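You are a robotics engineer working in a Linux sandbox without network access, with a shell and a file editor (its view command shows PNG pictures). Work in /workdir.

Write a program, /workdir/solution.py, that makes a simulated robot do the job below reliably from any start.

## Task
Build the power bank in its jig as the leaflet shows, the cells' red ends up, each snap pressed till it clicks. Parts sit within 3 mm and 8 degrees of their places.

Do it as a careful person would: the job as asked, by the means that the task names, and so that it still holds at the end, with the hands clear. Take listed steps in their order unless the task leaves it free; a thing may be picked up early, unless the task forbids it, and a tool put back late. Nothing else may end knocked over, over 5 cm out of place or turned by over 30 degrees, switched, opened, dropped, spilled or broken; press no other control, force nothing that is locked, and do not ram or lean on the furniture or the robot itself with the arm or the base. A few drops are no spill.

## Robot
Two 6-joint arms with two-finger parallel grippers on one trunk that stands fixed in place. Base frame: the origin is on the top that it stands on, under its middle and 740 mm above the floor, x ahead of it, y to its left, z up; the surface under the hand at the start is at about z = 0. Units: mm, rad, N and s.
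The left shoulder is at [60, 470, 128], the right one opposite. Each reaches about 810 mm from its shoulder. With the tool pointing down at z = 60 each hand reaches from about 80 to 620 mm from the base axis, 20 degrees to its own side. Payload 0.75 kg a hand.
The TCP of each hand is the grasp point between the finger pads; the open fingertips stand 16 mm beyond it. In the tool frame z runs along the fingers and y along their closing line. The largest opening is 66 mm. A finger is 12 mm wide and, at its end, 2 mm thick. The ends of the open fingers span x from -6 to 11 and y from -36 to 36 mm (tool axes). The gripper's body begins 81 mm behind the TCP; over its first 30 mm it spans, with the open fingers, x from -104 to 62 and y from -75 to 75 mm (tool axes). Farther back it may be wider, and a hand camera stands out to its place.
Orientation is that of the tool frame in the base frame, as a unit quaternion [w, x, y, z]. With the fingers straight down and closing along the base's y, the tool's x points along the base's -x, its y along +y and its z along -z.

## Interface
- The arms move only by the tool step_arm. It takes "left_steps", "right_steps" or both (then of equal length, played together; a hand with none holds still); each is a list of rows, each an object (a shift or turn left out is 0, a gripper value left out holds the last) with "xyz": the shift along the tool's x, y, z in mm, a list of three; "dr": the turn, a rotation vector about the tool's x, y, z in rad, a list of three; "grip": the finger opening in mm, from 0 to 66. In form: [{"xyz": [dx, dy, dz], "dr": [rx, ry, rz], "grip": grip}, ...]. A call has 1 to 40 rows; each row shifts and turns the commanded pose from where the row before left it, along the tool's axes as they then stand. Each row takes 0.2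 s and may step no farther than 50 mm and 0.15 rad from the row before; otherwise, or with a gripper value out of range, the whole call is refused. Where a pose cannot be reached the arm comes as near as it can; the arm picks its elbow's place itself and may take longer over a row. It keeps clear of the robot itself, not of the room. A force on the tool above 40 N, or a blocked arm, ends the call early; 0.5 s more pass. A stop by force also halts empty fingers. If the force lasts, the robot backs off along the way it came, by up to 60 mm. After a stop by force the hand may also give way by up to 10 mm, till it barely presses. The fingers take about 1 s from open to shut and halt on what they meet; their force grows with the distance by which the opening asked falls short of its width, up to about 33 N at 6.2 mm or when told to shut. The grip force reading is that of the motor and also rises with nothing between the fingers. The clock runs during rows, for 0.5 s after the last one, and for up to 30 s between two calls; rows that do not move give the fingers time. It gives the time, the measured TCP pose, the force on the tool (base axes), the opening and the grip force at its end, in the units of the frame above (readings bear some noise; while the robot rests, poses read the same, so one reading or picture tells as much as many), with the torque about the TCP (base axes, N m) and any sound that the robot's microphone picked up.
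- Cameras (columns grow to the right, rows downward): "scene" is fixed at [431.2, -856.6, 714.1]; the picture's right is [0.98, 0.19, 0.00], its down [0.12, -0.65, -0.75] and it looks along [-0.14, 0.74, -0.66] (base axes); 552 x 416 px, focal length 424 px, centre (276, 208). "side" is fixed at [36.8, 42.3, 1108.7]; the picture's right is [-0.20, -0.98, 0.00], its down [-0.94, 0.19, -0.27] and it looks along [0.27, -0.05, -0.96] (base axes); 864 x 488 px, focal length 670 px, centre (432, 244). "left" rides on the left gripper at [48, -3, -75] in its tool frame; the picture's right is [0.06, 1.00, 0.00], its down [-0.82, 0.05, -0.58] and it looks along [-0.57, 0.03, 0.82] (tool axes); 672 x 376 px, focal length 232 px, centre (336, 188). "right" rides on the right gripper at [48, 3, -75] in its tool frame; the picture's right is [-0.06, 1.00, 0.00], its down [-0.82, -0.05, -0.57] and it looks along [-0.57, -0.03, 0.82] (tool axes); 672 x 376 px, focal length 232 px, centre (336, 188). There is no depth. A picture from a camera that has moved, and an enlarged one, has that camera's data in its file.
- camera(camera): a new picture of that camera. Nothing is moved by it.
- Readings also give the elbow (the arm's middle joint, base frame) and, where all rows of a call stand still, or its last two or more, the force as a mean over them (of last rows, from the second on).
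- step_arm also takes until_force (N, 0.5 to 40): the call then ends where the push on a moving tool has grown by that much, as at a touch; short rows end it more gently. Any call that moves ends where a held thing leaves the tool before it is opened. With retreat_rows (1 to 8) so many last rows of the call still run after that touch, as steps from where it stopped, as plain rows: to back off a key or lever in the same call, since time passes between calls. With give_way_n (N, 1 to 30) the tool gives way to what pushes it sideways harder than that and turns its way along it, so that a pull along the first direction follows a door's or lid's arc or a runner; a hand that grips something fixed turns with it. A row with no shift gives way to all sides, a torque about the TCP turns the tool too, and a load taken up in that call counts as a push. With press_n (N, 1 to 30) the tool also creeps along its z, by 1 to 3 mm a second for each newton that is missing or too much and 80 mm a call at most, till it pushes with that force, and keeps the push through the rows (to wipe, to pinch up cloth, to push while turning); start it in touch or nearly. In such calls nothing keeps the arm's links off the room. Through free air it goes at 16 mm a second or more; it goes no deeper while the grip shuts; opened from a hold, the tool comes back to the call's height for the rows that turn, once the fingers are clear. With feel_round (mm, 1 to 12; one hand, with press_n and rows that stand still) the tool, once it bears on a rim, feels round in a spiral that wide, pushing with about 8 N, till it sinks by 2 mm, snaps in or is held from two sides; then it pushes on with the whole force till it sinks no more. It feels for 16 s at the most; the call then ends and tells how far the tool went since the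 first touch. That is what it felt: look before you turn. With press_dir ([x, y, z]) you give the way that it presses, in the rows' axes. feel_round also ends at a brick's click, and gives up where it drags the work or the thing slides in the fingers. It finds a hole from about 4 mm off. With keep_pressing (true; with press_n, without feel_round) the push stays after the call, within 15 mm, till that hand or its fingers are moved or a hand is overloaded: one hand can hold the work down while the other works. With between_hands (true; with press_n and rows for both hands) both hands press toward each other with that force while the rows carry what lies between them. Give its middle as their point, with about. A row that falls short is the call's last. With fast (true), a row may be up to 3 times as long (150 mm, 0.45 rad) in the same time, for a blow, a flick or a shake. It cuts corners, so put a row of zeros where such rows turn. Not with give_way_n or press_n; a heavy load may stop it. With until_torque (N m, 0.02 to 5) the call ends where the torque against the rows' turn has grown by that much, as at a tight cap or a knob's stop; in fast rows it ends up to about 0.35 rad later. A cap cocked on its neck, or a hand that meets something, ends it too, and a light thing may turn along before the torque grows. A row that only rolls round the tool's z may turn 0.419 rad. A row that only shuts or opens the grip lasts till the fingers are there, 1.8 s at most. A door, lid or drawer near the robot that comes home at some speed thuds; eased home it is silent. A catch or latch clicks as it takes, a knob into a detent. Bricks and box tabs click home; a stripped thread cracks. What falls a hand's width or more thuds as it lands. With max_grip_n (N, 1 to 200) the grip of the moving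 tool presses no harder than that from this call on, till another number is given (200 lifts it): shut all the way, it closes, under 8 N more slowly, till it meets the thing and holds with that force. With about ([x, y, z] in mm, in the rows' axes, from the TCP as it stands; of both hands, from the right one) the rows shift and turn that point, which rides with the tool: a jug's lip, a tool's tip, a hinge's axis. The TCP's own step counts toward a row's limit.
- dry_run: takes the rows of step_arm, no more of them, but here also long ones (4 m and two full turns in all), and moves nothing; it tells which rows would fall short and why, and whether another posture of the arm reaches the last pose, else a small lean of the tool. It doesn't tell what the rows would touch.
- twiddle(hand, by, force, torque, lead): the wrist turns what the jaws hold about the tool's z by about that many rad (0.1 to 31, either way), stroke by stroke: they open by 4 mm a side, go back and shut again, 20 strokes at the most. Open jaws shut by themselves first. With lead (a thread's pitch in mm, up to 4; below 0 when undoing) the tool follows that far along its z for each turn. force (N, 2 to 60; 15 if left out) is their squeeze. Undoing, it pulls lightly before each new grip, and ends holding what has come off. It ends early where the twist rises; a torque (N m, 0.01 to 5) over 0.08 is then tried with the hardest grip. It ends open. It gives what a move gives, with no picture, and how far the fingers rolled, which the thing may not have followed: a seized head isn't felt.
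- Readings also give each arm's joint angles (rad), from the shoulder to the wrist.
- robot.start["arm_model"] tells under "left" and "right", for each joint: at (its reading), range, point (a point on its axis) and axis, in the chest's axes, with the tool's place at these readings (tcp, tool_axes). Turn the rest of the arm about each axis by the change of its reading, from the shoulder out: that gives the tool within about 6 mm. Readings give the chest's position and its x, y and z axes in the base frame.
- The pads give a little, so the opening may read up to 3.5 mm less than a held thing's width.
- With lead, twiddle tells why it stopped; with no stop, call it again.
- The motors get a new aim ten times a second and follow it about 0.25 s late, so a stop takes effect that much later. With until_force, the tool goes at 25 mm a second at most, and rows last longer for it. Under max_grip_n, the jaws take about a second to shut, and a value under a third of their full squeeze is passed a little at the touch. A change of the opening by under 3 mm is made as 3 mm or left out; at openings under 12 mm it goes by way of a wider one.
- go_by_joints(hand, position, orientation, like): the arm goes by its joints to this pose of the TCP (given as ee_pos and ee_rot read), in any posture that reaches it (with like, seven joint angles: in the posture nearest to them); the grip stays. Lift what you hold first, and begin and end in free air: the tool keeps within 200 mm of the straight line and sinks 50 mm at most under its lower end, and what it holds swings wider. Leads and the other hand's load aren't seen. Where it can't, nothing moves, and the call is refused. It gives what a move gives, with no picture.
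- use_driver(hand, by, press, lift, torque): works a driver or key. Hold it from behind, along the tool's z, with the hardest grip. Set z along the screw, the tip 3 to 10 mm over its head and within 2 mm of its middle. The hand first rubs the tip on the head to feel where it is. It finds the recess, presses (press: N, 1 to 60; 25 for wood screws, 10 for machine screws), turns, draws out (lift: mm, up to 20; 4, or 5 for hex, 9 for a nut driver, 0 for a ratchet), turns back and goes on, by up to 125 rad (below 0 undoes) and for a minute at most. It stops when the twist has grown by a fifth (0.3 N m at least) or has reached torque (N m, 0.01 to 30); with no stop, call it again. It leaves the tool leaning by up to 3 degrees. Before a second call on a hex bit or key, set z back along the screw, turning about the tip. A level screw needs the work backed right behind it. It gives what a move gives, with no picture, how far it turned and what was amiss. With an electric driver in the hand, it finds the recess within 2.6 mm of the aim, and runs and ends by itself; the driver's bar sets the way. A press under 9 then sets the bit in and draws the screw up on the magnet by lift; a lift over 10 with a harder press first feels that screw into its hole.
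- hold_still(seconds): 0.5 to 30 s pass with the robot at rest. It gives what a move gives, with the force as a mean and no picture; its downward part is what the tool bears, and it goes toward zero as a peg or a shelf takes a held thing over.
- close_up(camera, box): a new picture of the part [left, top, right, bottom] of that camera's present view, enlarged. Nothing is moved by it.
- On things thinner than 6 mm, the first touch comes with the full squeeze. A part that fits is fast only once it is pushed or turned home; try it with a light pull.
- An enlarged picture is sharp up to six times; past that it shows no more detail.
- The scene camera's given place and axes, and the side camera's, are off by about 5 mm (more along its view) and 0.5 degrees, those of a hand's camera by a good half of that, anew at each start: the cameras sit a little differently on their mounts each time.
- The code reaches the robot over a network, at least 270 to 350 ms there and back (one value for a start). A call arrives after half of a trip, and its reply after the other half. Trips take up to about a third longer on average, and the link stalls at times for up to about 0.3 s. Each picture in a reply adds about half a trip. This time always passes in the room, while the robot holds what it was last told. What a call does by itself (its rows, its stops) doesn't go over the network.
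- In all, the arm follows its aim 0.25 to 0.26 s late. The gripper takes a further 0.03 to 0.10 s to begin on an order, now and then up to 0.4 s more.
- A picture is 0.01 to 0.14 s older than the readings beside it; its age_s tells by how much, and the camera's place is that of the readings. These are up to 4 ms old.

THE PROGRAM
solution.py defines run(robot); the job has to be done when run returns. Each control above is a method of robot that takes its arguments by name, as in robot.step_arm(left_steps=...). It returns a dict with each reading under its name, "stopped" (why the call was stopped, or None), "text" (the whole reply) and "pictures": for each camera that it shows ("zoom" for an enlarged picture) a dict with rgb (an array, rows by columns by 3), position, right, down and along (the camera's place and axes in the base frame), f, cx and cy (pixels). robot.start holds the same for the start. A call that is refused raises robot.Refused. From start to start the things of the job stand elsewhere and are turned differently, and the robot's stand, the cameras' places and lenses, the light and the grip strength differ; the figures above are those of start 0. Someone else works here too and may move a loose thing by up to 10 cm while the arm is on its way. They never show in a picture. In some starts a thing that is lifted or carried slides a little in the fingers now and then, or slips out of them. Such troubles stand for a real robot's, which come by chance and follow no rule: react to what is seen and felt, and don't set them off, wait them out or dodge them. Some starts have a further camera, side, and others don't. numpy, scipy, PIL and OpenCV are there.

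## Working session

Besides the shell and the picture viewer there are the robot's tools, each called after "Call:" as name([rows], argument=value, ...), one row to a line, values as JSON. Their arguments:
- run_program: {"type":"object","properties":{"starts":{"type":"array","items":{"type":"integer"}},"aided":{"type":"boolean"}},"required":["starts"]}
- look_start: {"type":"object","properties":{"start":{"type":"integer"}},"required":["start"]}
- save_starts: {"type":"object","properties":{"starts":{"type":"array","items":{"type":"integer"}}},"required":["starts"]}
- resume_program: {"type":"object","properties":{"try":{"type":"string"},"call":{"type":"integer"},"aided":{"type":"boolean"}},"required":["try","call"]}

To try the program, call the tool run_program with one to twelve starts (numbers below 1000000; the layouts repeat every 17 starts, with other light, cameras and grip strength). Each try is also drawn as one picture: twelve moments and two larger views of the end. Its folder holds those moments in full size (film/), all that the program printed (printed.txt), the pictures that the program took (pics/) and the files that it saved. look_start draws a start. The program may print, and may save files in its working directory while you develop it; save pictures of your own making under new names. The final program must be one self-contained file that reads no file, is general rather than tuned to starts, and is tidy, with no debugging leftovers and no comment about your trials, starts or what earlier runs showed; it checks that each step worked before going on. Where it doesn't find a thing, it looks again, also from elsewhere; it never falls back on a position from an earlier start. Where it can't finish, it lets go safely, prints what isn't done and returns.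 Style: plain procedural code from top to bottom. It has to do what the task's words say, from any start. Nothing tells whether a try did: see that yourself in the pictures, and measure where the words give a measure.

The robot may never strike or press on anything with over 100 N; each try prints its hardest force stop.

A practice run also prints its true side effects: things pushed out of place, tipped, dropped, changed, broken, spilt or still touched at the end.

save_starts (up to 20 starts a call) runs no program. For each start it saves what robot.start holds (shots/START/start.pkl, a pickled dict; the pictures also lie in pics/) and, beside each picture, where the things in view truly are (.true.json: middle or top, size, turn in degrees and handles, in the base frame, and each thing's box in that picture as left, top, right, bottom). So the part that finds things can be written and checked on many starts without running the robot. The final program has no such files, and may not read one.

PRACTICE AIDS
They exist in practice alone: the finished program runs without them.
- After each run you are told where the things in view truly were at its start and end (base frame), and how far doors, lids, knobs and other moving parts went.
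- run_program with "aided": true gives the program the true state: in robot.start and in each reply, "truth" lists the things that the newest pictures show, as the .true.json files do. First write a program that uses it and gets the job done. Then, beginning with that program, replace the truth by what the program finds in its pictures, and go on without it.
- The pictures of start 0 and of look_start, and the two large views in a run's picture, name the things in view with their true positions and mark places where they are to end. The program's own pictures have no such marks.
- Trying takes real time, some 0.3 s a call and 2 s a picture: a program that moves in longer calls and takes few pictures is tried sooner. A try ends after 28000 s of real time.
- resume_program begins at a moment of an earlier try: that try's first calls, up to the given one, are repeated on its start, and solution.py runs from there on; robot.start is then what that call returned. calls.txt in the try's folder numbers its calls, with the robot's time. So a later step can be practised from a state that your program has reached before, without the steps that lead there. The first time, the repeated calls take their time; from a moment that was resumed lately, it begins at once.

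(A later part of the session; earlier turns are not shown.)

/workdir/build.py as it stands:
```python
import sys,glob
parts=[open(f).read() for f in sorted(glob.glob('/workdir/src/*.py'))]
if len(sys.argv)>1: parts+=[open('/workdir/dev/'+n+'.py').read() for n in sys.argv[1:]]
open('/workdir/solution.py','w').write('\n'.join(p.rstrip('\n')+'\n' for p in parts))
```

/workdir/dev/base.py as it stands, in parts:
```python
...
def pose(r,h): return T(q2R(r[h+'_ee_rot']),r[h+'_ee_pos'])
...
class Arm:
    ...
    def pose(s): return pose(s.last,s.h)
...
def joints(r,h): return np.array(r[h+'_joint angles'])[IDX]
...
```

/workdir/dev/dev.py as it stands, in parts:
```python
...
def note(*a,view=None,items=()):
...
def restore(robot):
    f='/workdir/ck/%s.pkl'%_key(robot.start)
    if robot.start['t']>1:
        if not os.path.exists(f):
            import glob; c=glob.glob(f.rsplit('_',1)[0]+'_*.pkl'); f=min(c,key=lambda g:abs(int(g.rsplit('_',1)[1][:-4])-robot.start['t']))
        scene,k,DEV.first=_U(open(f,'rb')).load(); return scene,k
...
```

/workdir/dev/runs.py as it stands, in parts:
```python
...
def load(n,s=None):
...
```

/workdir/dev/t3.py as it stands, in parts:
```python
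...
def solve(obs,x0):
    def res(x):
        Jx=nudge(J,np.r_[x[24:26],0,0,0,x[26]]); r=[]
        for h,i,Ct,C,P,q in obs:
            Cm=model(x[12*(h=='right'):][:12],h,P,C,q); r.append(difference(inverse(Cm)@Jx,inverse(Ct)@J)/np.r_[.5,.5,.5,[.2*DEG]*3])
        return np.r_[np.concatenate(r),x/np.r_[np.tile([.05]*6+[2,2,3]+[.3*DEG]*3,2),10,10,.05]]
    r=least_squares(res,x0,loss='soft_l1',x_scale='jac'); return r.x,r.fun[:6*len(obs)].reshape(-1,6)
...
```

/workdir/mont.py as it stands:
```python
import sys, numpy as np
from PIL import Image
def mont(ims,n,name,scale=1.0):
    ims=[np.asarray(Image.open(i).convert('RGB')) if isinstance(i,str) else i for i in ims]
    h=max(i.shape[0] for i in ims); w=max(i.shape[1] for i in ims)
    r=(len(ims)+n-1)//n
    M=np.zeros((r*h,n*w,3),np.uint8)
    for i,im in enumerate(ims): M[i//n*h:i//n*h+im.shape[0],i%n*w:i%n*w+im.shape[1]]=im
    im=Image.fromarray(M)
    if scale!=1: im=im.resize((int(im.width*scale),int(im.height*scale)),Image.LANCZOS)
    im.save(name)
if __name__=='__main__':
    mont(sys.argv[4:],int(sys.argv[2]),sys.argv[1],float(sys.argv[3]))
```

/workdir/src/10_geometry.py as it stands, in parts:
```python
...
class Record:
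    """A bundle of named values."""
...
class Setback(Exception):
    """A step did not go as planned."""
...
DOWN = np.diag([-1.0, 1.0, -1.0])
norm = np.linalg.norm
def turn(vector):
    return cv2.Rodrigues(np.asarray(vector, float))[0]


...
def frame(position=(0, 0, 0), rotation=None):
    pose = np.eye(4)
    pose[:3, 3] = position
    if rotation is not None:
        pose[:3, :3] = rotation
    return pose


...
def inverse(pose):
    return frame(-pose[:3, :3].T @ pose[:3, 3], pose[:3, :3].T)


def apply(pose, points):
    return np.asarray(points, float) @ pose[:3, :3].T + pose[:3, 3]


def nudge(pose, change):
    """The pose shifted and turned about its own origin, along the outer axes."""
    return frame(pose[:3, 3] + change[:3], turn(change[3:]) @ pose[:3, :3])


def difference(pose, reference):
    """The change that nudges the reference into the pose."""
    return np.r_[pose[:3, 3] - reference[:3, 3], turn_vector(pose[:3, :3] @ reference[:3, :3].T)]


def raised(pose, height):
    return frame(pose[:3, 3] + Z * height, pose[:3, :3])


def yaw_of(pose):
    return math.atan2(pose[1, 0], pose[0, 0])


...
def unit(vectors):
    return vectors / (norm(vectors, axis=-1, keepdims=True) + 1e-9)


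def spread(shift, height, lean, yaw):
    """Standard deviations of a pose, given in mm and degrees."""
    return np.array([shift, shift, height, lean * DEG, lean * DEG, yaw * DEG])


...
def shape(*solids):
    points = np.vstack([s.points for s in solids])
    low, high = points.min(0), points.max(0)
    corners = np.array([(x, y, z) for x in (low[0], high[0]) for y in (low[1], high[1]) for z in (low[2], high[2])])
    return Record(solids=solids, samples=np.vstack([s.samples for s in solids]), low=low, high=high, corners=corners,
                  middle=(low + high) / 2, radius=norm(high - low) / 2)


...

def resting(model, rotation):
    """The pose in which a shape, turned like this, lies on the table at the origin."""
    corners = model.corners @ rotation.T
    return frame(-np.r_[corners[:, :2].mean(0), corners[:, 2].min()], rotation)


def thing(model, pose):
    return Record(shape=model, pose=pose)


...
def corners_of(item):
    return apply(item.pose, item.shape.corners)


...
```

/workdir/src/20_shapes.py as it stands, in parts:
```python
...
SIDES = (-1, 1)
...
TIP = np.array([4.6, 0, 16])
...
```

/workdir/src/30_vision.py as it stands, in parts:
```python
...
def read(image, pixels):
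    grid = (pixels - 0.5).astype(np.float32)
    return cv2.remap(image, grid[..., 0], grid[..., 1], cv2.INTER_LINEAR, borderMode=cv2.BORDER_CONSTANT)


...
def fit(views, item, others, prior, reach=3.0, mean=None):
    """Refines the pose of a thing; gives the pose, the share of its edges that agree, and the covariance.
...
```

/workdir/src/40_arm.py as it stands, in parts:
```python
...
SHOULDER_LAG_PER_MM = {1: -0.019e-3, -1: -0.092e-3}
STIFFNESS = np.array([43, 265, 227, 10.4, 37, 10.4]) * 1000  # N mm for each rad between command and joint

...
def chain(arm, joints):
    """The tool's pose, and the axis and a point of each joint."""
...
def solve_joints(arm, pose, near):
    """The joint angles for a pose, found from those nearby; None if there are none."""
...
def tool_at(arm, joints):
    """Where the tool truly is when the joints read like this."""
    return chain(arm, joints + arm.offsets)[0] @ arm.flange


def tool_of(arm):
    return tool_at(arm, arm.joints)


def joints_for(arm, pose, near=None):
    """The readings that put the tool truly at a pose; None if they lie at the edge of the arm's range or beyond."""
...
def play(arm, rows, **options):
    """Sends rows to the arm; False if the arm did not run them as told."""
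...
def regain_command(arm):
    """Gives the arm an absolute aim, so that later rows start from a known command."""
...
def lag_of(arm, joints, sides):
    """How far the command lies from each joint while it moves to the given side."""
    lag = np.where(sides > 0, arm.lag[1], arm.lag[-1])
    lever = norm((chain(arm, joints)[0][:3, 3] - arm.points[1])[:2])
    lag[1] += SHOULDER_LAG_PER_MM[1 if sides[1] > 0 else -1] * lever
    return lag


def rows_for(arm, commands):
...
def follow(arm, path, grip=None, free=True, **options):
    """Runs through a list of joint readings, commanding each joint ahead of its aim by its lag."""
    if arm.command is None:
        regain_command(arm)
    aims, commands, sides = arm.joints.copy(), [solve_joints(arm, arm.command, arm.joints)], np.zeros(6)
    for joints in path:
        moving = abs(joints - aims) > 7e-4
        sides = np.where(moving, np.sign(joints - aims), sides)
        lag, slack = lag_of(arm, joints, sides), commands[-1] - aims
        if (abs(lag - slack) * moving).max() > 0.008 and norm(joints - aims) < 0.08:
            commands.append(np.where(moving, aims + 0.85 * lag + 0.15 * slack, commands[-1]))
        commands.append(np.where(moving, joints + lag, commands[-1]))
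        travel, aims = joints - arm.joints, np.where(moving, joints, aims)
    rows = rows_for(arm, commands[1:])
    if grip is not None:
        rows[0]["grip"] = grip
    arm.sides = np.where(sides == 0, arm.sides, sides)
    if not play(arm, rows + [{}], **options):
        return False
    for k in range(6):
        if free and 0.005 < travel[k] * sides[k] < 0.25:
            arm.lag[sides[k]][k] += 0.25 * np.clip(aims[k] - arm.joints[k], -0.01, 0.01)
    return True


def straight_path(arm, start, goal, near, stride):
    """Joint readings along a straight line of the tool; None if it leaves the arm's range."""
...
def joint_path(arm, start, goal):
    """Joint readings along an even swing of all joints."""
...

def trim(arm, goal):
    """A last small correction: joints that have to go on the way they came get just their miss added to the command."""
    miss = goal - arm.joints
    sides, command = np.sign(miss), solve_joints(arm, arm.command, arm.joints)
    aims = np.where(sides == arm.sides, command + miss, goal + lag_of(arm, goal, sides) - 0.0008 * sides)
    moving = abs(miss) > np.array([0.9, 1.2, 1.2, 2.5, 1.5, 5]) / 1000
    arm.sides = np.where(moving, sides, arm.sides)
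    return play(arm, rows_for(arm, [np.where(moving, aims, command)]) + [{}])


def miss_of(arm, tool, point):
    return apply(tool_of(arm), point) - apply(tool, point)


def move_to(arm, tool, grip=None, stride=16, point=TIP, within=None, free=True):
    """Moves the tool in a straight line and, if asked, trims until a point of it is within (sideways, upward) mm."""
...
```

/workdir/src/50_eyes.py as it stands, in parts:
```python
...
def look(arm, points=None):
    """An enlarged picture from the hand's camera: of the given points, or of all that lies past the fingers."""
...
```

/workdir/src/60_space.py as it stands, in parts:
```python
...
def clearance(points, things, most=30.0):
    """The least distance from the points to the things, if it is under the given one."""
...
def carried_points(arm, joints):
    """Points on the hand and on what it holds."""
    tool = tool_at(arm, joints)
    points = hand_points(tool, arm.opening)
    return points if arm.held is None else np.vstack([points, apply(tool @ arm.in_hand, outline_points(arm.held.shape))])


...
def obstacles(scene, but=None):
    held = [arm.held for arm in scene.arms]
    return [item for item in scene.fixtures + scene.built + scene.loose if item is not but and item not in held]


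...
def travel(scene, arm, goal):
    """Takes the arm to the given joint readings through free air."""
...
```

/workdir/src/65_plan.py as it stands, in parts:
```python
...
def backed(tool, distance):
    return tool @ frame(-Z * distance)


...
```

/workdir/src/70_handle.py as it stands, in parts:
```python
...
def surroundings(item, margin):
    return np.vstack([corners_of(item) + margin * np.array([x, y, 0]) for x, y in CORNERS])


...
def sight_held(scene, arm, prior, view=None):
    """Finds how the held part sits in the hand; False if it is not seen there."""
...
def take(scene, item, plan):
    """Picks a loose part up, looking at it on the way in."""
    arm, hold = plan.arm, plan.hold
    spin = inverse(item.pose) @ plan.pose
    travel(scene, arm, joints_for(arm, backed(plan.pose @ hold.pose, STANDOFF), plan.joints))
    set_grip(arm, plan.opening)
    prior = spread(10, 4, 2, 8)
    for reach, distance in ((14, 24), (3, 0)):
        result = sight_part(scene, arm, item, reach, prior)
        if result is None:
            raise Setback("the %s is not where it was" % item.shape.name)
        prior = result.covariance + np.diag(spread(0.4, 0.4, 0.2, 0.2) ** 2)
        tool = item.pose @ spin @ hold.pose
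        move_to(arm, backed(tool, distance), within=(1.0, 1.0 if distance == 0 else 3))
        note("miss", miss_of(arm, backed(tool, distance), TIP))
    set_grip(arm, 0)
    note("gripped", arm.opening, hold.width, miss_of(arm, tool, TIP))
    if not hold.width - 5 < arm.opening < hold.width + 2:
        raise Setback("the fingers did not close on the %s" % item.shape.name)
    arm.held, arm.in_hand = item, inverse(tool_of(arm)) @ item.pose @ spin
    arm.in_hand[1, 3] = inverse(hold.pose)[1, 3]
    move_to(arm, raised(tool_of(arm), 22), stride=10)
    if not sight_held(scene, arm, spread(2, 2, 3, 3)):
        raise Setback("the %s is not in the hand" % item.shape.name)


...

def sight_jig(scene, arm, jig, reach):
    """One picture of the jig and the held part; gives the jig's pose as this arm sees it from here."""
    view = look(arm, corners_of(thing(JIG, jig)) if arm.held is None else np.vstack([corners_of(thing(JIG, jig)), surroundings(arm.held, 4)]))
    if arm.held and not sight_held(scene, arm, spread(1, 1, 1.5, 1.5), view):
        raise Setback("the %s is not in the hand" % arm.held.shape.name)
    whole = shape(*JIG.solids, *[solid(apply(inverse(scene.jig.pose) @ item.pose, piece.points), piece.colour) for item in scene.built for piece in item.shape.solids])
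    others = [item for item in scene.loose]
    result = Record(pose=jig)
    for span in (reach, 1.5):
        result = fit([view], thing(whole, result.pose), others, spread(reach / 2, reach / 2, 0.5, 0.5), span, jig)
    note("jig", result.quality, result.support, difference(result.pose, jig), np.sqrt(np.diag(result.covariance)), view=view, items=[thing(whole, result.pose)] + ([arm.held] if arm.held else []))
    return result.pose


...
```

```bash
cd /workdir && cat runs/015_start20/notes.txt; python3 - <<'E'
import pickle,numpy as np
np.set_printoptions(precision=1,suppress=True,linewidth=220,formatter={'float':lambda x:'%5.1f'%x})
R=pickle.load(open('runs/015_start20/rec.pkl','rb')); f=lambda m:np.r_[m[:3],m[3:]*1000]
for t,c,q,m,e,F in R[:24]: print('%-3s'%t,np.round(q*1000).astype(int),f(m),f(e),f(e-m))
for j in (0,3,4,2,1):
    r=[x for x in R if x[0]=='j%d'%j]
    print(j,'cmd',np.round([x[1][j]*1000 for x in r]).astype(int))
    for k in range(5): print('   q%d'%k,np.round([x[2][k]*1000 for x in r]).astype(int))
E
```

```text
v3  [-1  0 -2 -2  8  0] [  1.0   0.5   0.7  -0.7  -4.8  -0.1] [  0.4   1.9   1.7   7.5  -8.3  -1.5] [ -0.5   1.4   1.0   8.1  -3.5  -1.4]
v3  [-1 -5  7  0 -4 -3] [  0.9   0.2   0.2   0.3   2.4   1.7] [  0.3   1.6   1.3   9.1  -0.6   1.3] [ -0.6   1.4   1.1   8.8  -3.0  -0.4]
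v3  [-1  4 -5 -2  6 -1] [ -0.3   0.7  -0.0  -0.8  -2.0   1.4] [ -1.0   2.2   1.1   8.3  -7.9   0.1] [ -0.7   1.4   1.1   9.2  -5.9  -1.3]
v3  [ 0 -2  0  2  3  2] [  0.1  -0.6   0.9   0.6  -0.2  -2.8] [ -0.6   0.7   1.9   6.4  -4.2  -2.5] [ -0.7   1.4   1.0   5.8  -4.0   0.3]
v3  [-1  5 -9  0  6 -3] [ -0.9   1.1   0.1  -0.8  -2.0   2.7] [ -1.6   2.6   1.2   8.0  -6.7   0.1] [ -0.7   1.5   1.1   8.8  -4.7  -2.6]
v3  [-3  5 -5  2 -1 -7] [ -1.1   1.4  -0.6  -1.0   0.8   2.9] [ -1.8   2.8   0.4   7.5  -2.7   1.8] [ -0.7   1.4   1.0   8.5  -3.5  -1.1]
v8  [ 0  4 -2  0 -1 -1] [ -0.5  -0.1  -1.3  -0.9  -1.9   3.0] [ -1.2   1.5  -0.1   7.6  -5.3   1.0] [ -0.7   1.6   1.2   8.5  -3.4  -2.0]
v8  [ 0  5 -4  2  1 -3] [ -1.1  -0.1  -1.2  -2.2  -3.4   2.9] [ -1.6   1.4  -0.2   6.4  -5.1   2.4] [ -0.6   1.5   1.1   8.6  -1.8  -0.4]
v8  [-1  2  2  2 -6 -7] [ -1.1   0.5  -1.2  -1.1   3.7   3.1] [ -1.6   1.9  -0.0   7.7   0.2   3.6] [ -0.5   1.4   1.1   8.9  -3.4   0.4]
v8  [-1  7 -5  3  1 -7] [ -0.9   0.3  -1.7  -3.7  -2.1   2.9] [ -1.5   1.6  -0.4   4.6  -5.6   3.0] [ -0.7   1.3   1.2   8.3  -3.5   0.1]
v8  [-1 10 -9  3  5 -7] [ -1.7   0.4  -1.9  -3.7  -2.2   5.7] [ -2.2   1.9  -0.7   4.2  -7.2   3.9] [ -0.6   1.5   1.2   7.9  -5.1  -1.8]
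v8  [ -1   9 -12   5   1 -10] [ -2.8   0.6  -0.9  -5.3   1.9   7.0] [ -3.7   2.3   0.2   3.2  -1.5   5.6] [ -0.9   1.7   1.1   8.4  -3.4  -1.5]
s3  [-1 10 -4  0 -6 -1] [ -1.3   1.4  -3.6  -1.1   1.0  -2.3] [ -2.2   3.0  -2.6   6.4  -3.5  -1.7] [ -0.9   1.6   0.9   7.5  -4.5   0.6]
s3  [ -5   9 -11   2   5  -5] [ -1.1   2.2  -1.6  -2.2  -3.5  -0.0] [ -1.8   3.9  -0.3   5.8  -6.4  -1.1] [ -0.7   1.7   1.4   8.0  -2.9  -1.1]
s3  [ -1  10 -11   2   5  -1] [ -1.9   0.7  -1.4  -0.8  -1.9   0.0] [ -2.7   2.3  -0.3   4.3  -6.3  -1.0] [ -0.8   1.6   1.1   5.1  -4.5  -1.1]
s3  [ -1  12 -12  -2   3  -1] [ -2.4   1.6  -1.4   0.5  -0.5   2.9] [ -3.3   3.0  -0.5   7.1  -4.9   0.1] [ -0.8   1.4   0.9   6.6  -4.3  -2.8]
s3  [-5  9 -4  3 -2 -7] [ -0.7   1.8  -2.7  -2.4  -0.7   0.3] [ -1.4   3.2  -1.7   4.7  -5.3  -0.4] [ -0.7   1.4   1.0   7.1  -4.6  -0.7]
s3  [ -5  12 -12   2   5 -10] [ -1.9   2.5  -1.5  -3.7  -2.3   2.7] [ -2.5   4.0  -0.4   3.4  -7.0   2.9] [ -0.6   1.5   1.1   7.0  -4.7   0.2]
s8  [-3  7 -7  2  3 -8] [ -1.1   1.5  -0.6  -2.3  -0.7   2.8] [ -1.8   3.0   0.5   6.8  -4.9   2.9] [ -0.7   1.5   1.2   9.1  -4.2   0.1]
s8  [-3 10 -5  2 -4 -8] [ -1.6   2.2  -3.0  -1.1   0.7   3.2] [ -2.4   3.8  -1.9   6.5  -3.5   2.6] [ -0.8   1.6   1.1   7.6  -4.2  -0.6]
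s8  [-1  9 -9  2  1 -5] [ -2.0   1.2  -1.5  -1.0   0.8   3.0] [ -2.7   2.8  -0.3   4.7  -3.9   2.4] [ -0.6   1.6   1.2   5.6  -4.7  -0.5]
s8  [ -3   2   0   2  -2 -10] [ -0.2   1.3  -1.0  -2.5   2.0   5.9] [ -0.9   2.6   0.2   6.5  -2.7   4.9] [ -0.7   1.3   1.2   9.1  -4.7  -0.9]
s8  [-1  2  0  3 -1 -8] [ -0.1   0.2  -1.0  -2.5   2.1   6.0] [ -0.8   1.5   0.1   5.6  -3.6   4.2] [ -0.7   1.3   1.1   8.2  -5.7  -1.7]
s8  [ -3   5  -4   5   1 -12] [ -0.8   0.8  -1.3  -6.7   0.4   5.7] [ -1.4   2.4  -0.3   2.8  -3.8   4.5] [ -0.7   1.6   1.0   9.5  -4.2  -1.2]
0 cmd [ 2  3  5  6  8 10 11 10  8  6  5  3  2  0 -2 -3 -5 -6 -8]
   q0 [-5 -1 -1  2  2  6  7  9  9  7  6  4  2  2  0  0 -1 -5 -8]
   q1 [4 5 5 5 5 5 7 7 7 7 7 7 7 9 9 9 9 9 9]
   q2 [-2  0  2  2  3  3  3  5  5  3  3  5  5  3  3  3  3  3  3]
   q3 [ 9  9  9  9  9  7  7  7  7 10 10 10  9  9  9  9  9  9  9]
   q4 [-2 -4 -6 -8 -8 -8 -8 -8 -8 -8 -8 -8 -6 -4 -2 -2 -2 -8 -8]
3 cmd [ 2  3  5  6  8 10 11 10  8  6  5  3  2  0 -2 -3 -5 -6 -8]
   q0 [-1 -1 -1 -1 -1 -1 -1 -1 -1 -1 -1 -3 -3 -3 -3 -3 -3 -3 -3]
   q1 [5 5 5 7 7 7 7 7 7 9 9 9 9 9 9 9 9 9 9]
   q2 [-4 -4 -4 -4 -2 -2  0  0  2  2  3  3  3  7  7  9  9  9  9]
   q3 [ 7  7  7 12 12 17 17 17 17 17 17 17 14 14 14  9  9  5  5]
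   q4 [ 1  1  1 -1 -1 -2 -2 -4 -4 -4 -4 -4 -6 -9 -9 -9 -9 -9 -9]
4 cmd [ 2  3  5  6  8 10 11 10  8  6  5  3  2  0 -2 -3 -5 -6 -8]
   q0 [-5 -5 -5 -5 -5 -5 -5 -5 -5 -3 -3 -3 -3 -3 -3 -3 -3 -3 -3]
   q1 [ 2  2  4  4  7  9  9  9  9  9 10 10 10 10 10 10 10 10 12]
   q2 [5 5 7 7 5 5 5 3 3 3 3 3 3 3 3 3 3 3 3]
   q3 [10 10 10 10 10 10 10 10 10 10 10 10 10 10 10 10 10 10 10]
   q4 [ -6  -6  -6  -6   1   3   3   3   3   3   1   1   1   1   1  -9 -11 -11 -11]
2 cmd [  2   5   7  10  12  14  17  14  12  10   7   5   2   0  -2  -5  -7 -10 -12]
   q0 [-1 -1 -1 -1 -1 -1 -1 -1 -1 -1 -1 -1 -1 -1 -1 -1 -1 -1 -1]
   q1 [ 4  4  5  5  5  5  5  5  9  9  9 10 10 10 10 10 10 10 10]
   q2 [ 5  9 10 10 16 17 19 19 19 17 17 12 12 10  9  9  5 -2 -4]
   q3 [ 5  5  5  5  5  5 10 10 10 10 10 10 10 10 10 10 10 10 10]
   q4 [-6 -9 -6 -6 -6 -8 -6 -6 -4 -4 -6 -6 -4 -4 -8 -8 -8 -4 -4]
1 cmd [  4   8  12  16  20  24  28  24  20  16  12   8   4   0  -4  -8 -12 -16 -20]
   q0 [-5 -3 -3 -3 -3 -3 -3 -3 -3 -3 -3 -3 -1 -1 -1 -1 -1 -1 -1]
   q1 [ 4  7 12 21 21 30 30 31 31 31 31 31 31 31 30 30 30 24 23]
   q2 [2 3 3 3 3 5 5 5 3 2 2 2 5 5 5 5 5 5 5]
   q3 [ 3 10 10 10 10 10 10 10 10 10 10 10 10  9  9 10 10 10 10]
   q4 [-2 -6 -6 -6 -8 -8 -8 -6 -1 -1 -1 -1 -6 -6 -1 -4 -4 -8 -8]
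```

```bash
cd /workdir
cat > dev/e8.py <<'E'
def main(robot):
    scene,first=restore(robot); arm=scene.arms[1]; rec=[]; rng=np.random.default_rng(0)
    for trial in range(18):
        mode='DRE'[trial%3]
        P=frame(scene.jig.pose[:3,3]+(rng.uniform(-30,60),rng.uniform(-30,60),rng.uniform(95,120)),turn(Z*(yaw_of(scene.jig.pose)+math.pi))@DOWN)
        q0=joints_for(arm,P); follow(arm,joint_path(arm,arm.joints,joints_for(arm,raised(P,15),q0))); move_to(arm,P,stride=6)
        def errs():
            m=miss_of(arm,P,TIP); out=unit((P[:3,3]-arm.points[1])*[1,1,0]); return np.array([m@out,m@np.cross(Z,out),m[2]])
        E=[errs()]; c=solve_joints(arm,arm.command,arm.joints)
        mid=(lag_of(arm,q0,np.ones(6))+lag_of(arm,q0,-np.ones(6)))/2; half=lag_of(arm,q0,np.ones(6))-mid
        c=c-arm.sides*half*np.array([1,.8,.8,1,1,1])
        for it in range(5):
            tool,axes,points=chain(arm,arm.joints+arm.offsets); lev=np.cross(axes,apply(tool,TIP)-points)
            js=[0,4] if mode!='E' else [3,4]
            d=np.zeros(6); d[js]=np.linalg.solve(lev[js,:2].T,-miss_of(arm,P,TIP)[:2]); c=c+d*(1 if it<2 else .7); mask=np.zeros(6); mask[js]=1
            if mode=='R': cs=[c-mask*.014,c-mask*.014,c+mask*half]
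            else: cs=[c+mask*np.array([.008,0,0,.012,.014,0])*a for a in (1,-.85,.7,-.55,.4,-.25,.1,0)]
            play(arm,rows_for(arm,cs)+[{}]); E.append(errs())
        c=solve_joints(arm,arm.command,arm.joints); q1=arm.joints.copy(); pred=tool_at(arm,q1)
        c[1]+=half[1]*.8+.012
        play(arm,rows_for(arm,[c-np.eye(6)[1]*.01,c])+[{}]); E.append(errs())
        qq=q1.copy(); qq[1]=arm.joints[1]; m=miss_of(arm,tool_at(arm,qq),TIP)
        rec.append((mode,np.array(E),m))
    pickle.dump(rec,open('rec.pkl','wb'))
E
python3 build.py dev e8
```

```text
(no output)
```

Call:
resume_program(try="012_start20", call=68)

```text
start 20: the program ran to its end; ended at 472 s after 144 calls; force stops 0; side effects: none; picture: runs/016_start20/film.png
truly, at the start (base frame, mm): round cell middle [74.0, -43.0, 33.0], turned -25.0 degrees; round cell middle [285.0, 246.0, 33.0], turned -76.0 degrees; round cell middle [343.0, 215.0, 33.0], turned 156.0 degrees; round cell middle [410.0, 284.0, 33.0], turned -147.0 degrees; round cell middle [342.0, 145.0, 33.0], turned -58.0 degrees; round cell middle [75.0, 280.0, 33.0], turned -18.0 degrees; round cell middle [86.0, 150.0, 33.0], turned 118.0 degrees; round cell middle [107.0, -123.0, 33.0], turned 145.0 degrees; lower cell spacer middle [325.0, -37.0, 13.0], turned 104.0 degrees; upper cell spacer middle [300.0, 371.0, 11.0], turned 117.0 degrees; contact plate middle [266.0, -216.0, 14.0], turned -90.0 degrees; charging circuit middle [125.0, -200.0, 8.0], turned 29.0 degrees; charge display middle [192.0, -184.0, 18.0], turned -90.0 degrees; torch emitter middle [192.0, -234.0, 18.0], turned -90.0 degrees; blue sleeve middle [413.0, -410.0, 28.0], turned 31.0 degrees; top cap middle [361.0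, -160.0, 8.0], turned -101.0 degrees
truly, at the end (base frame, mm): round cell middle [74.0, -43.0, 33.0], turned -25.0 degrees; round cell middle [285.0, 246.0, 33.0], turned -76.0 degrees; round cell middle [343.0, 215.0, 33.0], turned 156.0 degrees; round cell middle [410.0, 284.0, 33.0], turned -147.0 degrees; round cell middle [342.0, 145.0, 33.0], turned -58.0 degrees; round cell middle [75.0, 280.0, 33.0], turned -18.0 degrees; round cell middle [86.0, 150.0, 33.0], turned 118.0 degrees; round cell middle [107.0, -123.0, 33.0], turned 145.0 degrees; lower cell spacer middle [325.0, -37.0, 13.0], turned 104.0 degrees; upper cell spacer middle [300.0, 371.0, 11.0], turned 117.0 degrees; contact plate middle [266.0, -216.0, 14.0], turned -90.0 degrees; charging circuit middle [125.0, -200.0, 8.0], turned 29.0 degrees; charge display middle [192.0, -184.0, 18.0], turned -90.0 degrees; torch emitter middle [192.0, -234.0, 18.0], turned -90.0 degrees; blue sleeve middle [413.0, -410.0, 28.0], turned 31.0 degrees; top cap middle [361.0, -160.0, 8.0], turned -101.0 degrees
wall 154 cpu 2
```

```bash
cd /workdir && cat runs/016_start20/notes.txt; python3 - <<'E'
import pickle,numpy as np
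np.set_printoptions(precision=1,suppress=True,linewidth=220,formatter={'float':lambda x:'%4.1f'%x})
R=pickle.load(open('runs/016_start20/rec.pkl','rb'))
for mode in 'DRE':
    for m,E,d in R:
        if m==mode: print(m,'rad',E[:,0],'tan',E[:,1],'z',E[:,2],'off arc',d)
E
```

```text
D rad [-1.2  0.2 -0.3  0.8 -0.5  0.4  0.2] tan [-0.9  0.1 -0.5  0.2  0.4 -0.5 -0.2] z [ 1.2  0.8  1.7  1.8  1.6  1.6 -6.3] off arc [-0.1  0.8 -0.0]
D rad [ 0.7 -0.2  0.0 -0.3  0.0 -0.8 -1.1] tan [-0.9 -0.2 -0.1 -0.6  0.0  0.5  0.6] z [ 0.2 -0.4 -0.1 -0.3 -0.6 -0.1 -7.1] off arc [ 0.1  0.6  1.2]
D rad [ 0.6  0.8 -0.3  0.1 -0.6  0.1 -0.7] tan [-0.6 -0.3  0.2 -0.2  0.7 -0.1 -0.2] z [-0.1 -0.5 -0.5 -0.7 -1.0 -0.9 -5.8] off arc [ 0.0 -0.3 -0.4]
D rad [-0.5  0.6 -0.6 -0.9 -0.2  0.3  0.1] tan [-0.8 -0.7  0.3 -0.2 -0.1  0.6  0.4] z [-1.3 -1.8 -2.9 -2.8 -2.1 -1.8 -8.2] off arc [ 0.3  0.1 -0.4]
D rad [ 0.3 -0.5 -1.3 -0.3  0.7  0.0 -0.8] tan [-0.5  0.1 -0.5 -0.5 -0.1  0.1  0.2] z [-0.4 -1.8 -2.0 -1.3 -0.5 -1.8 -8.0] off arc [-0.2 -0.4 -1.2]
D rad [ 0.2 -0.7  0.3  0.1  0.1  0.3 -0.6] tan [-1.5  0.5  0.5 -0.5  0.4  0.7  0.4] z [-0.7 -1.3 -1.0 -0.9 -1.0 -0.9 -5.0] off arc [ 0.0 -0.6 -0.0]
R rad [-1.0 -0.5  0.3  3.1 -0.5  0.3 -1.4] tan [-1.1 -0.8 -0.7 -0.5  0.1  0.7  1.0] z [-4.0 -3.7 -3.2 -2.8 -2.9 -2.9 -7.6] off arc [-0.7 -1.3  0.5]
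R rad [ 0.3 -0.8  2.2 -2.0 -0.7  1.9  0.7] tan [-1.2 -0.9  1.2  0.7 -1.6  1.1  1.2] z [-1.8 -1.7 -2.0 -1.8 -1.6 -1.4 -4.3] off arc [-0.5 -0.9  0.3]
R rad [-0.1  0.6  0.1 -0.4 -1.1  0.0 -1.0] tan [ 0.3 -1.3 -0.5  0.3 -0.4 -0.9 -0.2] z [ 0.2 -0.3 -1.1 -0.9 -1.0 -1.1 -6.8] off arc [-0.9 -0.3 -0.0]
R rad [-0.0 -0.5 -0.4  0.4  0.4 -0.9 -1.5] tan [-2.1  1.0  0.8 -0.1  0.8 -0.9 -0.6] z [ 0.7 -0.3 -1.6 -1.4 -1.3 -1.2 -7.2] off arc [-0.2  0.2  0.2]
R rad [-0.0 -0.3 -0.1 -1.2 -0.7  0.7 -0.7] tan [ 0.2 -1.8  0.3  0.1  0.3 -0.2  0.6] z [-0.6 -1.3 -2.1 -2.3 -2.2 -2.0 -6.4] off arc [-1.2 -0.8 -1.0]
R rad [-0.6 -0.7  0.9  1.1  0.4 -0.6 -1.6] tan [-1.1  1.1 -0.8 -1.5  0.3 -0.3  1.0] z [-1.9 -2.0 -1.8 -2.3 -2.3 -2.7 -7.6] off arc [-1.4 -0.3 -0.7]
E rad [-0.3 -0.6  0.5  0.3  0.4 -0.6 -1.1] tan [-2.4 -0.1  1.6 -0.1  0.4  0.0  0.0] z [-2.1 -0.6 -0.2 -0.2 -0.2 -0.1 -7.7] off arc [ 0.0  0.1 -0.6]
E rad [ 1.5 -1.1  0.1 -0.2 -0.7  0.5  0.1] tan [-1.8 -0.4  0.3  0.2  0.8 -0.0  0.2] z [ 1.2  0.4  0.5 -0.7  0.1  0.5 -7.4] off arc [-0.1  0.3  0.1]
E rad [ 0.5  0.6 -0.8 -0.5  0.8 -1.3 -1.1] tan [-0.1 -0.0 -0.4 -0.3 -0.6  0.7  0.7] z [-0.4 -1.0 -0.9 -0.8 -1.0 -0.6 -6.3] off arc [ 0.2  0.4 -0.5]
E rad [-0.6 -0.5  1.6 -0.3 -1.0 -0.1 -0.3] tan [-2.2 -0.1  0.9 -0.1 -0.0  0.1 -0.2] z [-0.7 -0.2 -0.1  0.0  0.3 -0.3 -4.8] off arc [ 0.3  0.0  0.0]
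E rad [-0.5  0.5 -0.1 -0.4  0.6 -0.1  0.2] tan [-1.9  0.0  0.1  0.2 -0.1  0.5  0.3] z [ 1.0  0.8  0.1  0.3  0.6  0.4 -4.4] off arc [ 0.5  0.6 -0.1]
E rad [ 0.9 -1.1  1.3  0.1  0.2 -0.6 -0.8] tan [-0.3 -0.2 -0.8  0.6  0.0 -0.4 -0.3] z [-1.2 -0.9 -1.0 -1.3 -1.2 -0.7 -6.3] off arc [ 0.1  0.3 -0.6]
```

```bash
cd /workdir && python3 - <<'E'
s=open('src/40_arm.py').read()
a=s.index('def trim(arm'); 
s=s[:a]+'''def levers_of(arm, point):
    """How far a point of the tool moves for each rad of each joint."""
    tool, axes, points = chain(arm, arm.joints + arm.offsets)
    return np.cross(axes, apply(tool, point) - points)


def miss_of(arm, tool, point):
    return apply(tool_of(arm), point) - apply(tool, point)


def command_of(arm):
    if arm.command is None:
        regain_command(arm)
    return solve_joints(arm, arm.command, arm.joints)


def send(arm, commands):
    if not play(arm, rows_for(arm, commands) + [{}]):
        raise Setback("the %s arm was stopped" % arm.name)


def move_to(arm, tool, grip=None, stride=16, free=True):
    """Moves the tool in a straight line."""
    path = straight_path(arm, tool_of(arm), tool, arm.joints, stride)
    if path is None:
        raise Setback("the %s arm does not reach there" % arm.name)
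    if not follow(arm, path, grip, free):
        raise Setback("the %s arm was stopped" % arm.name)


def trim(arm, tool, point, sideways, upward):
    """Brings a point of the tool within so many mm of its aim, shaking the base and the wrist loose from their friction."""
    play_of = (lag_of(arm, arm.joints, np.ones(6)) - lag_of(arm, arm.joints, -np.ones(6))) / 2
    command = command_of(arm) - arm.sides * play_of * [1, 0.8, 0.8, 1, 1, 1]
    for attempt in range(7):
        levers, change = levers_of(arm, point), np.zeros(6)
        change[[0, 1, 4]] = np.linalg.solve(levers[[0, 1, 4]].T, -miss_of(arm, tool, point))
        height = abs(change[1] * levers[1, 2])
        note("  trim", change[[0, 4, 1]] * norm(levers[[0, 4, 1]], axis=1))
        if norm(change[[0, 4]] @ levers[[0, 4]]) < sideways * (1 + attempt / 8) and height < upward * (1 + attempt / 8):
            break
        command = command + change * (0.8 if attempt else 1) * [1, height > upward, 1, 1, 1, 1]
        shakes = [command + SHAKE * share for share in (1, -0.8, 0.6, -0.45, 0.3, -0.15, 0)]
        if height > upward:
            for shake, lift in zip(shakes, (-play_of[1] - 0.014, -play_of[1] - 0.014, 0, 0.8 * play_of[1], 0.8 * play_of[1])):
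                shake[1] += lift
        send(arm, shakes)
        arm.sides = np.zeros(6)


def sink(arm, point, depth):
    """Lowers a point of the tool by the shoulder alone, which keeps it on a known arc."""
    command, arm.sides[1] = command_of(arm), 1
    start = arm.joints[1] + lag_of(arm, arm.joints, np.ones(6))[1]
    send(arm, [np.r_[command[0], start - share * depth / levers_of(arm, point)[1, 2], command[2:]]
               for share in np.linspace(0, 1, 2 + round(depth / 4))])


def over(arm, tool, point, height):
    """The pose from which the shoulder alone lowers the tool into the given one."""
    joints = joints_for(arm, tool, arm.joints)
    if joints is None:
        raise Setback("the %s arm does not reach there" % arm.name)
    return tool_at(arm, joints + np.eye(6)[1] * height / levers_of(arm, point)[1, 2])


def set_grip(arm, opening):
    play(arm, [{"grip": opening}, {}])


def bear(arm, unloaded, forces, point):
    """Leans on whatever a point of the tool touches with each force in turn, starting from an unloaded command."""
    return play(arm, rows_for(arm, [unloaded + levers_of(arm, point) @ force / STIFFNESS for force in forces]))
'''
s=s.replace('''STIFFNESS =''','''SHAKE = np.array([8, 0, 0, 0, 14, 0]) / 1000
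STIFFNESS =''',1)
s=s.replace('''    if arm.command is None:
        regain_command(arm)
    aims, commands, sides = arm.joints.copy(), [solve_joints(arm, arm.command, arm.joints)], np.zeros(6)''','''    commands, aims, sides = [command_of(arm)], arm.joints.copy(), np.zeros(6)''')
open('src/40_arm.py','w').write(s)

s=open('src/10_geometry.py').read()
s=s.replace('''def resting(model''','''def joined(things, origin):
    """One shape for several things, in the axes of the given pose."""
    solids = []
    for item in things:
        pose = inverse(origin) @ item.pose
        for piece in item.shape.solids:
            samples = (piece.samples.reshape(-1, 4, 3) @ pose[:3, :3].T + np.outer([1, 0, 0, 0], pose[:3, 3])).reshape(-1, 12)
            solids.append(Record(points=apply(pose, piece.points), planes=piece.planes @ inverse(pose), colour=piece.colour,
                                 samples=samples, middle=apply(pose, piece.middle), radius=piece.radius))
    return shape(*solids)


def resting(model''')
open('src/10_geometry.py','w').write(s)

s=open('src/70_handle.py').read()
s=s.replace('''        move_to(arm, backed(tool, distance), within=(1.0, 1.0 if distance == 0 else 3))
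''','''        move_to(arm, backed(tool, distance))
        trim(arm, backed(tool, distance), TIP, 1.0, 1.2 if distance == 0 else 4)
''')
a=s.index('def sight_jig')
s=s[:a]+'''def glance(scene, arm, jig):
    """A picture of the work in the jig and of the part in the hand."""
    work = thing(joined([scene.jig] + scene.built, scene.jig.pose), jig)
    arm.held.pose = tool_of(arm) @ arm.in_hand
    view = look(arm, np.vstack([corners_of(work), surroundings(arm.held, 4)]))
    if not sight_held(scene, arm, spread(1, 1, 1.5, 1.5), view):
        raise Setback("the %s is not in the hand" % arm.held.shape.name)
    view.fingers = view.fingers + [thing(arm.held.shape, arm.held.pose)]
    return view


def locate_work(scene, views, jig, reach):
    """Where the jig lies for the arm that took these pictures, judged by all that stands in it."""
    work, pose = joined([scene.jig] + scene.built, scene.jig.pose), jig
    for span in (reach, 1.2):
        result = fit(views, thing(work, pose), obstacles(scene, scene.jig)[:0], spread(reach / 2, reach / 2, 0.5, 0.5), span, jig)
        pose = result.pose
    for view in views:
        note("jig", result.quality, result.support, difference(pose, jig), np.sqrt(np.diag(result.covariance)), view=view, items=[thing(work, pose)])
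    return pose


def put(scene, plan, step):
    arm = plan.arm
    item, seat, jig = arm.held, inverse(scene.jig.pose) @ plan.pose, scene.jig.pose

    def tool_for(height):
        return raised(jig @ seat, height) @ inverse(arm.in_hand)

    travel(scene, arm, joints_for(arm, tool_for(step.rise), plan.joints))
    views = []
    for side in SIDES if item.shape.radius > 36 else ():
        aside = nudge(tool_for(step.rise), np.r_[side * 45 * unit(tool_for(0)[:3, 1] * [1, 1, 0]), 0, 0, 0])
        joints = joints_for(arm, aside, plan.joints)
        if joints is not None and clearance(carried_points(arm, joints), obstacles(scene)) > 6:
            move_to(arm, aside)
            views.append(glance(scene, arm, jig))
    move_to(arm, tool_for(step.entry + 14))
    views.append(glance(scene, arm, jig))
    jig = locate_work(scene, views, jig, 5)
    foot = arm.in_hand[:3, 3]
    for attempt in range(5):
        move_to(arm, over(arm, tool_for(step.entry), foot, 4.5), stride=5)
        jig = locate_work(scene, views + [glance(scene, arm, jig)], jig, 2)
        trim(arm, over(arm, tool_for(step.entry), foot, 4.5), foot, 0.5, 2)
        note("over", miss_of(arm, tool_for(step.entry), foot), arm.reply[arm.name + "_force"])
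        sink(arm, foot, miss_of(arm, tool_for(max(step.entry - 4, -2)), foot)[2])
        note("sunk", miss_of(arm, tool_for(step.entry), foot), arm.reply[arm.name + "_force"], heard(arm.reply))
        if miss_of(arm, tool_for(step.entry), foot)[2] > -2:
            sink(arm, foot, 4)
            note("sunk more", miss_of(arm, tool_for(step.entry), foot), arm.reply[arm.name + "_force"], heard(arm.reply))
        if miss_of(arm, tool_for(step.entry), foot)[2] < -min(2, step.entry / 2):
            break
        glance(scene, arm, jig)
        move_to(arm, tool_for(step.entry + 12))
    else:
        raise Setback("the %s does not go in" % item.shape.name)
    if step.entry > 4:
        move_to(arm, tool_for(plan.drop - 1), stride=4, free=False)
    note("down", miss_of(arm, tool_for(0), foot), arm.reply[arm.name + "_force"], heard(arm.reply))
    if plan.drop == 0:
        unloaded = command_of(arm)
        for force in (5, 10, 15, 20):
            ok = bear(arm, unloaded, [-Z * force] * 3, foot)
            note("press", force, miss_of(arm, tool_for(0), foot), arm.reply[arm.name + "_force"], heard(arm.reply))
            if heard(arm.reply) or not ok:
                break
        if ok:
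            bear(arm, unloaded, [-Z * 3, Z * 0], foot)
    set_grip(arm, plan.opening)
    note("released", heard(arm.reply))
    arm.held = None
    scene.loose.remove(item)
    move_to(arm, backed(tool_of(arm), 45))
    view = look(arm, np.vstack([corners_of(scene.jig), surroundings(item, 8)]))
    view.fingers = view.fingers + [thing(item.shape, jig @ seat)]
    jig = locate_work(scene, [view], jig, 2.5)
    view = look(arm, surroundings(item, 8))
    local = [thing(other.shape, jig @ inverse(scene.jig.pose) @ other.pose) for other in scene.built + [scene.jig]]
    result = fit([view], thing(item.shape, jig @ seat), local, spread(2, 8, 3, 3), 6)
    result = fit([view], thing(item.shape, result.pose), local, spread(2, 8, 3, 3), 1.5)
    note("seated", result.quality, difference(inverse(jig) @ result.pose, seat), view=view, items=[thing(item.shape, result.pose)])
    item.pose = scene.jig.pose @ seat
    scene.built.append(item)


def heard(reply):
    return [line for line in reply["text"].splitlines() if not line.startswith(("t:", "left_", "right_", "chest", "left joints", "right joints"))]
'''
open('src/70_handle.py','w').write(s)
E
python3 build.py dev m1
```

```text
(no output)
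```

Call:
resume_program(try="012_start20", call=68)

```text
start 20: the program ran to its end; ended at 261 s after 57 calls; force stops 0; side effects: pb low is still touched; picture: runs/017_start20/film.png
truly, at the start (base frame, mm): round cell middle [74.0, -43.0, 33.0], turned -25.0 degrees; round cell middle [285.0, 246.0, 33.0], turned -76.0 degrees; round cell middle [343.0, 215.0, 33.0], turned 156.0 degrees; round cell middle [410.0, 284.0, 33.0], turned -147.0 degrees; round cell middle [342.0, 145.0, 33.0], turned -58.0 degrees; round cell middle [75.0, 280.0, 33.0], turned -18.0 degrees; round cell middle [86.0, 150.0, 33.0], turned 118.0 degrees; round cell middle [107.0, -123.0, 33.0], turned 145.0 degrees; lower cell spacer middle [325.0, -37.0, 13.0], turned 104.0 degrees; upper cell spacer middle [300.0, 371.0, 11.0], turned 117.0 degrees; contact plate middle [266.0, -216.0, 14.0], turned -90.0 degrees; charging circuit middle [125.0, -200.0, 8.0], turned 29.0 degrees; charge display middle [192.0, -184.0, 18.0], turned -90.0 degrees; torch emitter middle [192.0, -234.0, 18.0], turned -90.0 degrees; blue sleeve middle [413.0, -410.0, 28.0], turned 31.0 degrees; top cap middle [361.0, -160.0, 8.0], turned -101.0 degrees
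truly, at the end (base frame, mm): round cell middle [74.0, -43.0, 33.0], turned -25.0 degrees; round cell middle [285.0, 246.0, 33.0], turned -76.0 degrees; round cell middle [343.0, 215.0, 33.0], turned 156.0 degrees; round cell middle [410.0, 284.0, 33.0], turned -147.0 degrees; round cell middle [342.0, 145.0, 33.0], turned -58.0 degrees; round cell middle [75.0, 280.0, 33.0], turned -18.0 degrees; round cell middle [86.0, 150.0, 33.0], turned 118.0 degrees; round cell middle [107.0, -123.0, 33.0], turned 145.0 degrees; lower cell spacer middle [217.0, -49.0, 45.0], turned 90.0 degrees; upper cell spacer middle [300.0, 371.0, 11.0], turned 117.0 degrees; contact plate middle [266.0, -216.0, 14.0], turned -90.0 degrees; charging circuit middle [125.0, -200.0, 8.0], turned 29.0 degrees; charge display middle [192.0, -184.0, 18.0], turned -90.0 degrees; torch emitter middle [192.0, -234.0, 18.0], turned -90.0 degrees; blue sleeve middle [413.0, -410.0, 28.0], turned 31.0 degrees; top cap middle [361.0, -160.0, 8.0], turned -101.0 degrees
ne,STEPS[k])
    ~~~~~~~^^^^^^^^^^^^^^^^
  File "solution.py", line 1593, in install
    put(scene, move.put, step)
    ~~~^^^^^^^^^^^^^^^^^^^^^^^
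  File "solution.py", line 1526, in put
    raise Setback("the %s does not go in" % item.shape.name)
<run_path>.Setback: the lower spacer does not go in

wall 87 cpu 7
```

```bash
cd /workdir && head -75 runs/017_start20/notes.txt; python3 mont.py view/a.png 2 1 runs/017_start20/v/{7,8,9,14}.jpg
```

```text
69 === checkpoint step 0 call 69 t 165.80 cpu 1
69 plan lower spacer right 6.21 0.00 0 65
72 sight lower spacer 0.76 0.88 [ 0.3 -0.1 -0.   0.1  0.6  0. ] #1
73   trim [ 1.9 -1.2 -0.5]
74   trim [-0.4 -0.2 -0.4]
74 miss [-0.5 -0.  -0.4]
75 sight lower spacer 0.82 0.97 [ 0.2 -0.2 -0.2  0.1  0.   0. ] #2
76   trim [0.5 0.1 1.5]
77   trim [-0.1 -0.7 -1.3]
77 miss [-0.6 -0.8 -1.2]
78 gripped 46.20 47 [-0.2 -0.8 -1. ]
80 held lower spacer 0.95 347.18 [-0.7 -0.1  0.1  0.1 -0.1  0. ] #3
83 held lower spacer 0.93 331.11 [ 0.  -0.  -0.   0.1  0.   0. ] #4
85 held lower spacer 0.95 337.75 [-0. -0.  0. -0. -0. -0.] #5
87 held lower spacer 0.95 351.09 [-0.  -0.   0.   0.1 -0.   0. ] #6
87 jig 0.89 194.67 [ 0.5 -0.8 -0.8  0.1  0.3  0. ] [0.1 0.1 0.1 0.2 0.3 0.1] #7
87 jig 0.89 194.67 [ 0.5 -0.8 -0.8  0.1  0.3  0. ] [0.1 0.1 0.1 0.2 0.3 0.1] #8
87 jig 0.89 194.67 [ 0.5 -0.8 -0.8  0.1  0.3  0. ] [0.1 0.1 0.1 0.2 0.3 0.1] #9
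89 held lower spacer 0.92 333.06 [ 0.1  0.  -0.1 -0.   0.1  0. ] #10
89 jig 0.87 229.53 [ 0.   0.  -0.  -0.   0.1  0. ] [0.1 0.1 0.1 0.2 0.2 0.1] #11
89 jig 0.87 229.53 [ 0.   0.  -0.  -0.   0.1  0. ] [0.1 0.1 0.1 0.2 0.2 0.1] #12
89 jig 0.87 229.53 [ 0.   0.  -0.  -0.   0.1  0. ] [0.1 0.1 0.1 0.2 0.2 0.1] #13
89 jig 0.87 229.53 [ 0.   0.  -0.  -0.   0.1  0. ] [0.1 0.1 0.1 0.2 0.2 0.1] #14
89   trim [ 1.   0.6 -0.8]
90   trim [-1.2 -0.7 -1.3]
91   trim [-0.7  0.  -1.3]
92   trim [-0.3 -0.4 -1.2]
92 over [-0.1  0.5  3.3] [-0.6, -1.1, -1.0]
93 sunk [-0.1  0.7 -0.3] [-2.1, -4.3, 7.8] []
94 sunk more [-0.1  0.6 -0.3] [-0.8, -4.1, 5.7] []
95 held lower spacer 0.95 350.72 [-0.1 -0.   0.1  0.  -0.2 -0. ] #15
98 held lower spacer 0.96 352.17 [ 0.  0. -0. -0.  0. -0.] #16
98 jig 0.89 226.96 [ 0.  -0.  -0.   0.   0.1 -0. ] [0.  0.1 0.1 0.2 0.2 0.1] #17
98 jig 0.89 226.96 [ 0.  -0.  -0.   0.   0.1 -0. ] [0.  0.1 0.1 0.2 0.2 0.1] #18
98 jig 0.89 226.96 [ 0.  -0.  -0.   0.   0.1 -0. ] [0.  0.1 0.1 0.2 0.2 0.1] #19
98 jig 0.89 226.96 [ 0.  -0.  -0.   0.   0.1 -0. ] [0.  0.1 0.1 0.2 0.2 0.1] #20
98   trim [0.1 0.6 3. ]
99   trim [-0.3  0.1  5.4]
100   trim [ 0.2 -0.2  0.9]
100 over [0.6 0.9 5.4] [0.3, -0.2, -0.3]
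101 sunk [-0.1 -0.4 -0.1] [-1.4, -4.1, 5.0] []
102 sunk more [-0.3 -1.  -0. ] [-1.7, -4.1, 5.2] []
103 held lower spacer 0.95 348.88 [-0.1 -0.   0.   0.  -0.2  0. ] #21
106 held lower spacer 0.93 343.88 [-0.  0. -0. -0. -0. -0.] #22
106 jig 0.87 227.16 [-0. -0. -0. -0.  0.  0.] [0.1 0.1 0.1 0.2 0.2 0.1] #23
106 jig 0.87 227.16 [-0. -0. -0. -0.  0.  0.] [0.1 0.1 0.1 0.2 0.2 0.1] #24
106 jig 0.87 227.16 [-0. -0. -0. -0.  0.  0.] [0.1 0.1 0.1 0.2 0.2 0.1] #25
106 jig 0.87 227.16 [-0. -0. -0. -0.  0.  0.] [0.1 0.1 0.1 0.2 0.2 0.1] #26
106   trim [-0.1  0.1  0.8]
106 over [0.4 1.3 5.3] [-0.9, 2.0, 2.8]
107 sunk [ 0.2  0.3 -0.2] [-2.8, -4.2, 8.3] []
108 sunk more [ 0.2  0.3 -0.2] [-0.7, 1.1, 10.0] []
109 held lower spacer 0.92 335.71 [ 0.1 -0.  -0.   0.   0.1  0. ] #27
112 held lower spacer 0.94 348.08 [-0.  -0.   0.   0.1 -0.  -0. ] #28
112 jig 0.85 221.39 [ 0. -0.  0.  0.  0. -0.] [0.1 0.1 0.1 0.2 0.2 0.1] #29
112 jig 0.85 221.39 [ 0. -0.  0.  0.  0. -0.] [0.1 0.1 0.1 0.2 0.2 0.1] #30
112 jig 0.85 221.39 [ 0. -0.  0.  0.  0. -0.] [0.1 0.1 0.1 0.2 0.2 0.1] #31
112 jig 0.85 221.39 [ 0. -0.  0.  0.  0. -0.] [0.1 0.1 0.1 0.2 0.2 0.1] #32
112   trim [-0.   0.3  3. ]
113   trim [-1.2  0.4  4.3]
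114   trim [-0.5 -0.2  1.2]
114 over [-0.   1.3  5.6] [1.6, 1.8, 0.7]
115 sunk [-0.4  0.2 -0.5] [-1.8, -4.5, 9.5] []
116 sunk more [-0.4  0.3 -0.5] [-3.6, -3.4, 7.2] []
117 held lower spacer 0.95 348.84 [-0.   0.  -0.  -0.  -0.1  0. ] #33
120 held lower spacer 0.93 340.69 [-0. -0.  0. -0.  0. -0.] #34
120 jig 0.84 221.29 [-0.  -0.  -0.   0.   0.1 -0. ] [0.1 0.1 0.1 0.2 0.2 0.1] #35
120 jig 0.84 221.29 [-0.  -0.  -0.   0.   0.1 -0. ] [0.1 0.1 0.1 0.2 0.2 0.1] #36
120 jig 0.84 221.29 [-0.  -0.  -0.   0.   0.1 -0. ] [0.1 0.1 0.1 0.2 0.2 0.1] #37
120 jig 0.84 221.29 [-0.  -0.  -0.   0.   0.1 -0. ] [0.1 0.1 0.1 0.2 0.2 0.1] #38
120   trim [-0.1  0.6  0.8]
121   trim [-0.4 -0.3  0. ]
121 over [-0.1  0.9  4.5] [1.9, 1.5, -0.6]
122 sunk [-0.3  0.7 -0.4] [-3.0, -5.5, 8.3] []
123 sunk more [-0.2  0.8 -0.4] [-0.2, -1.5, 9.6] []
```

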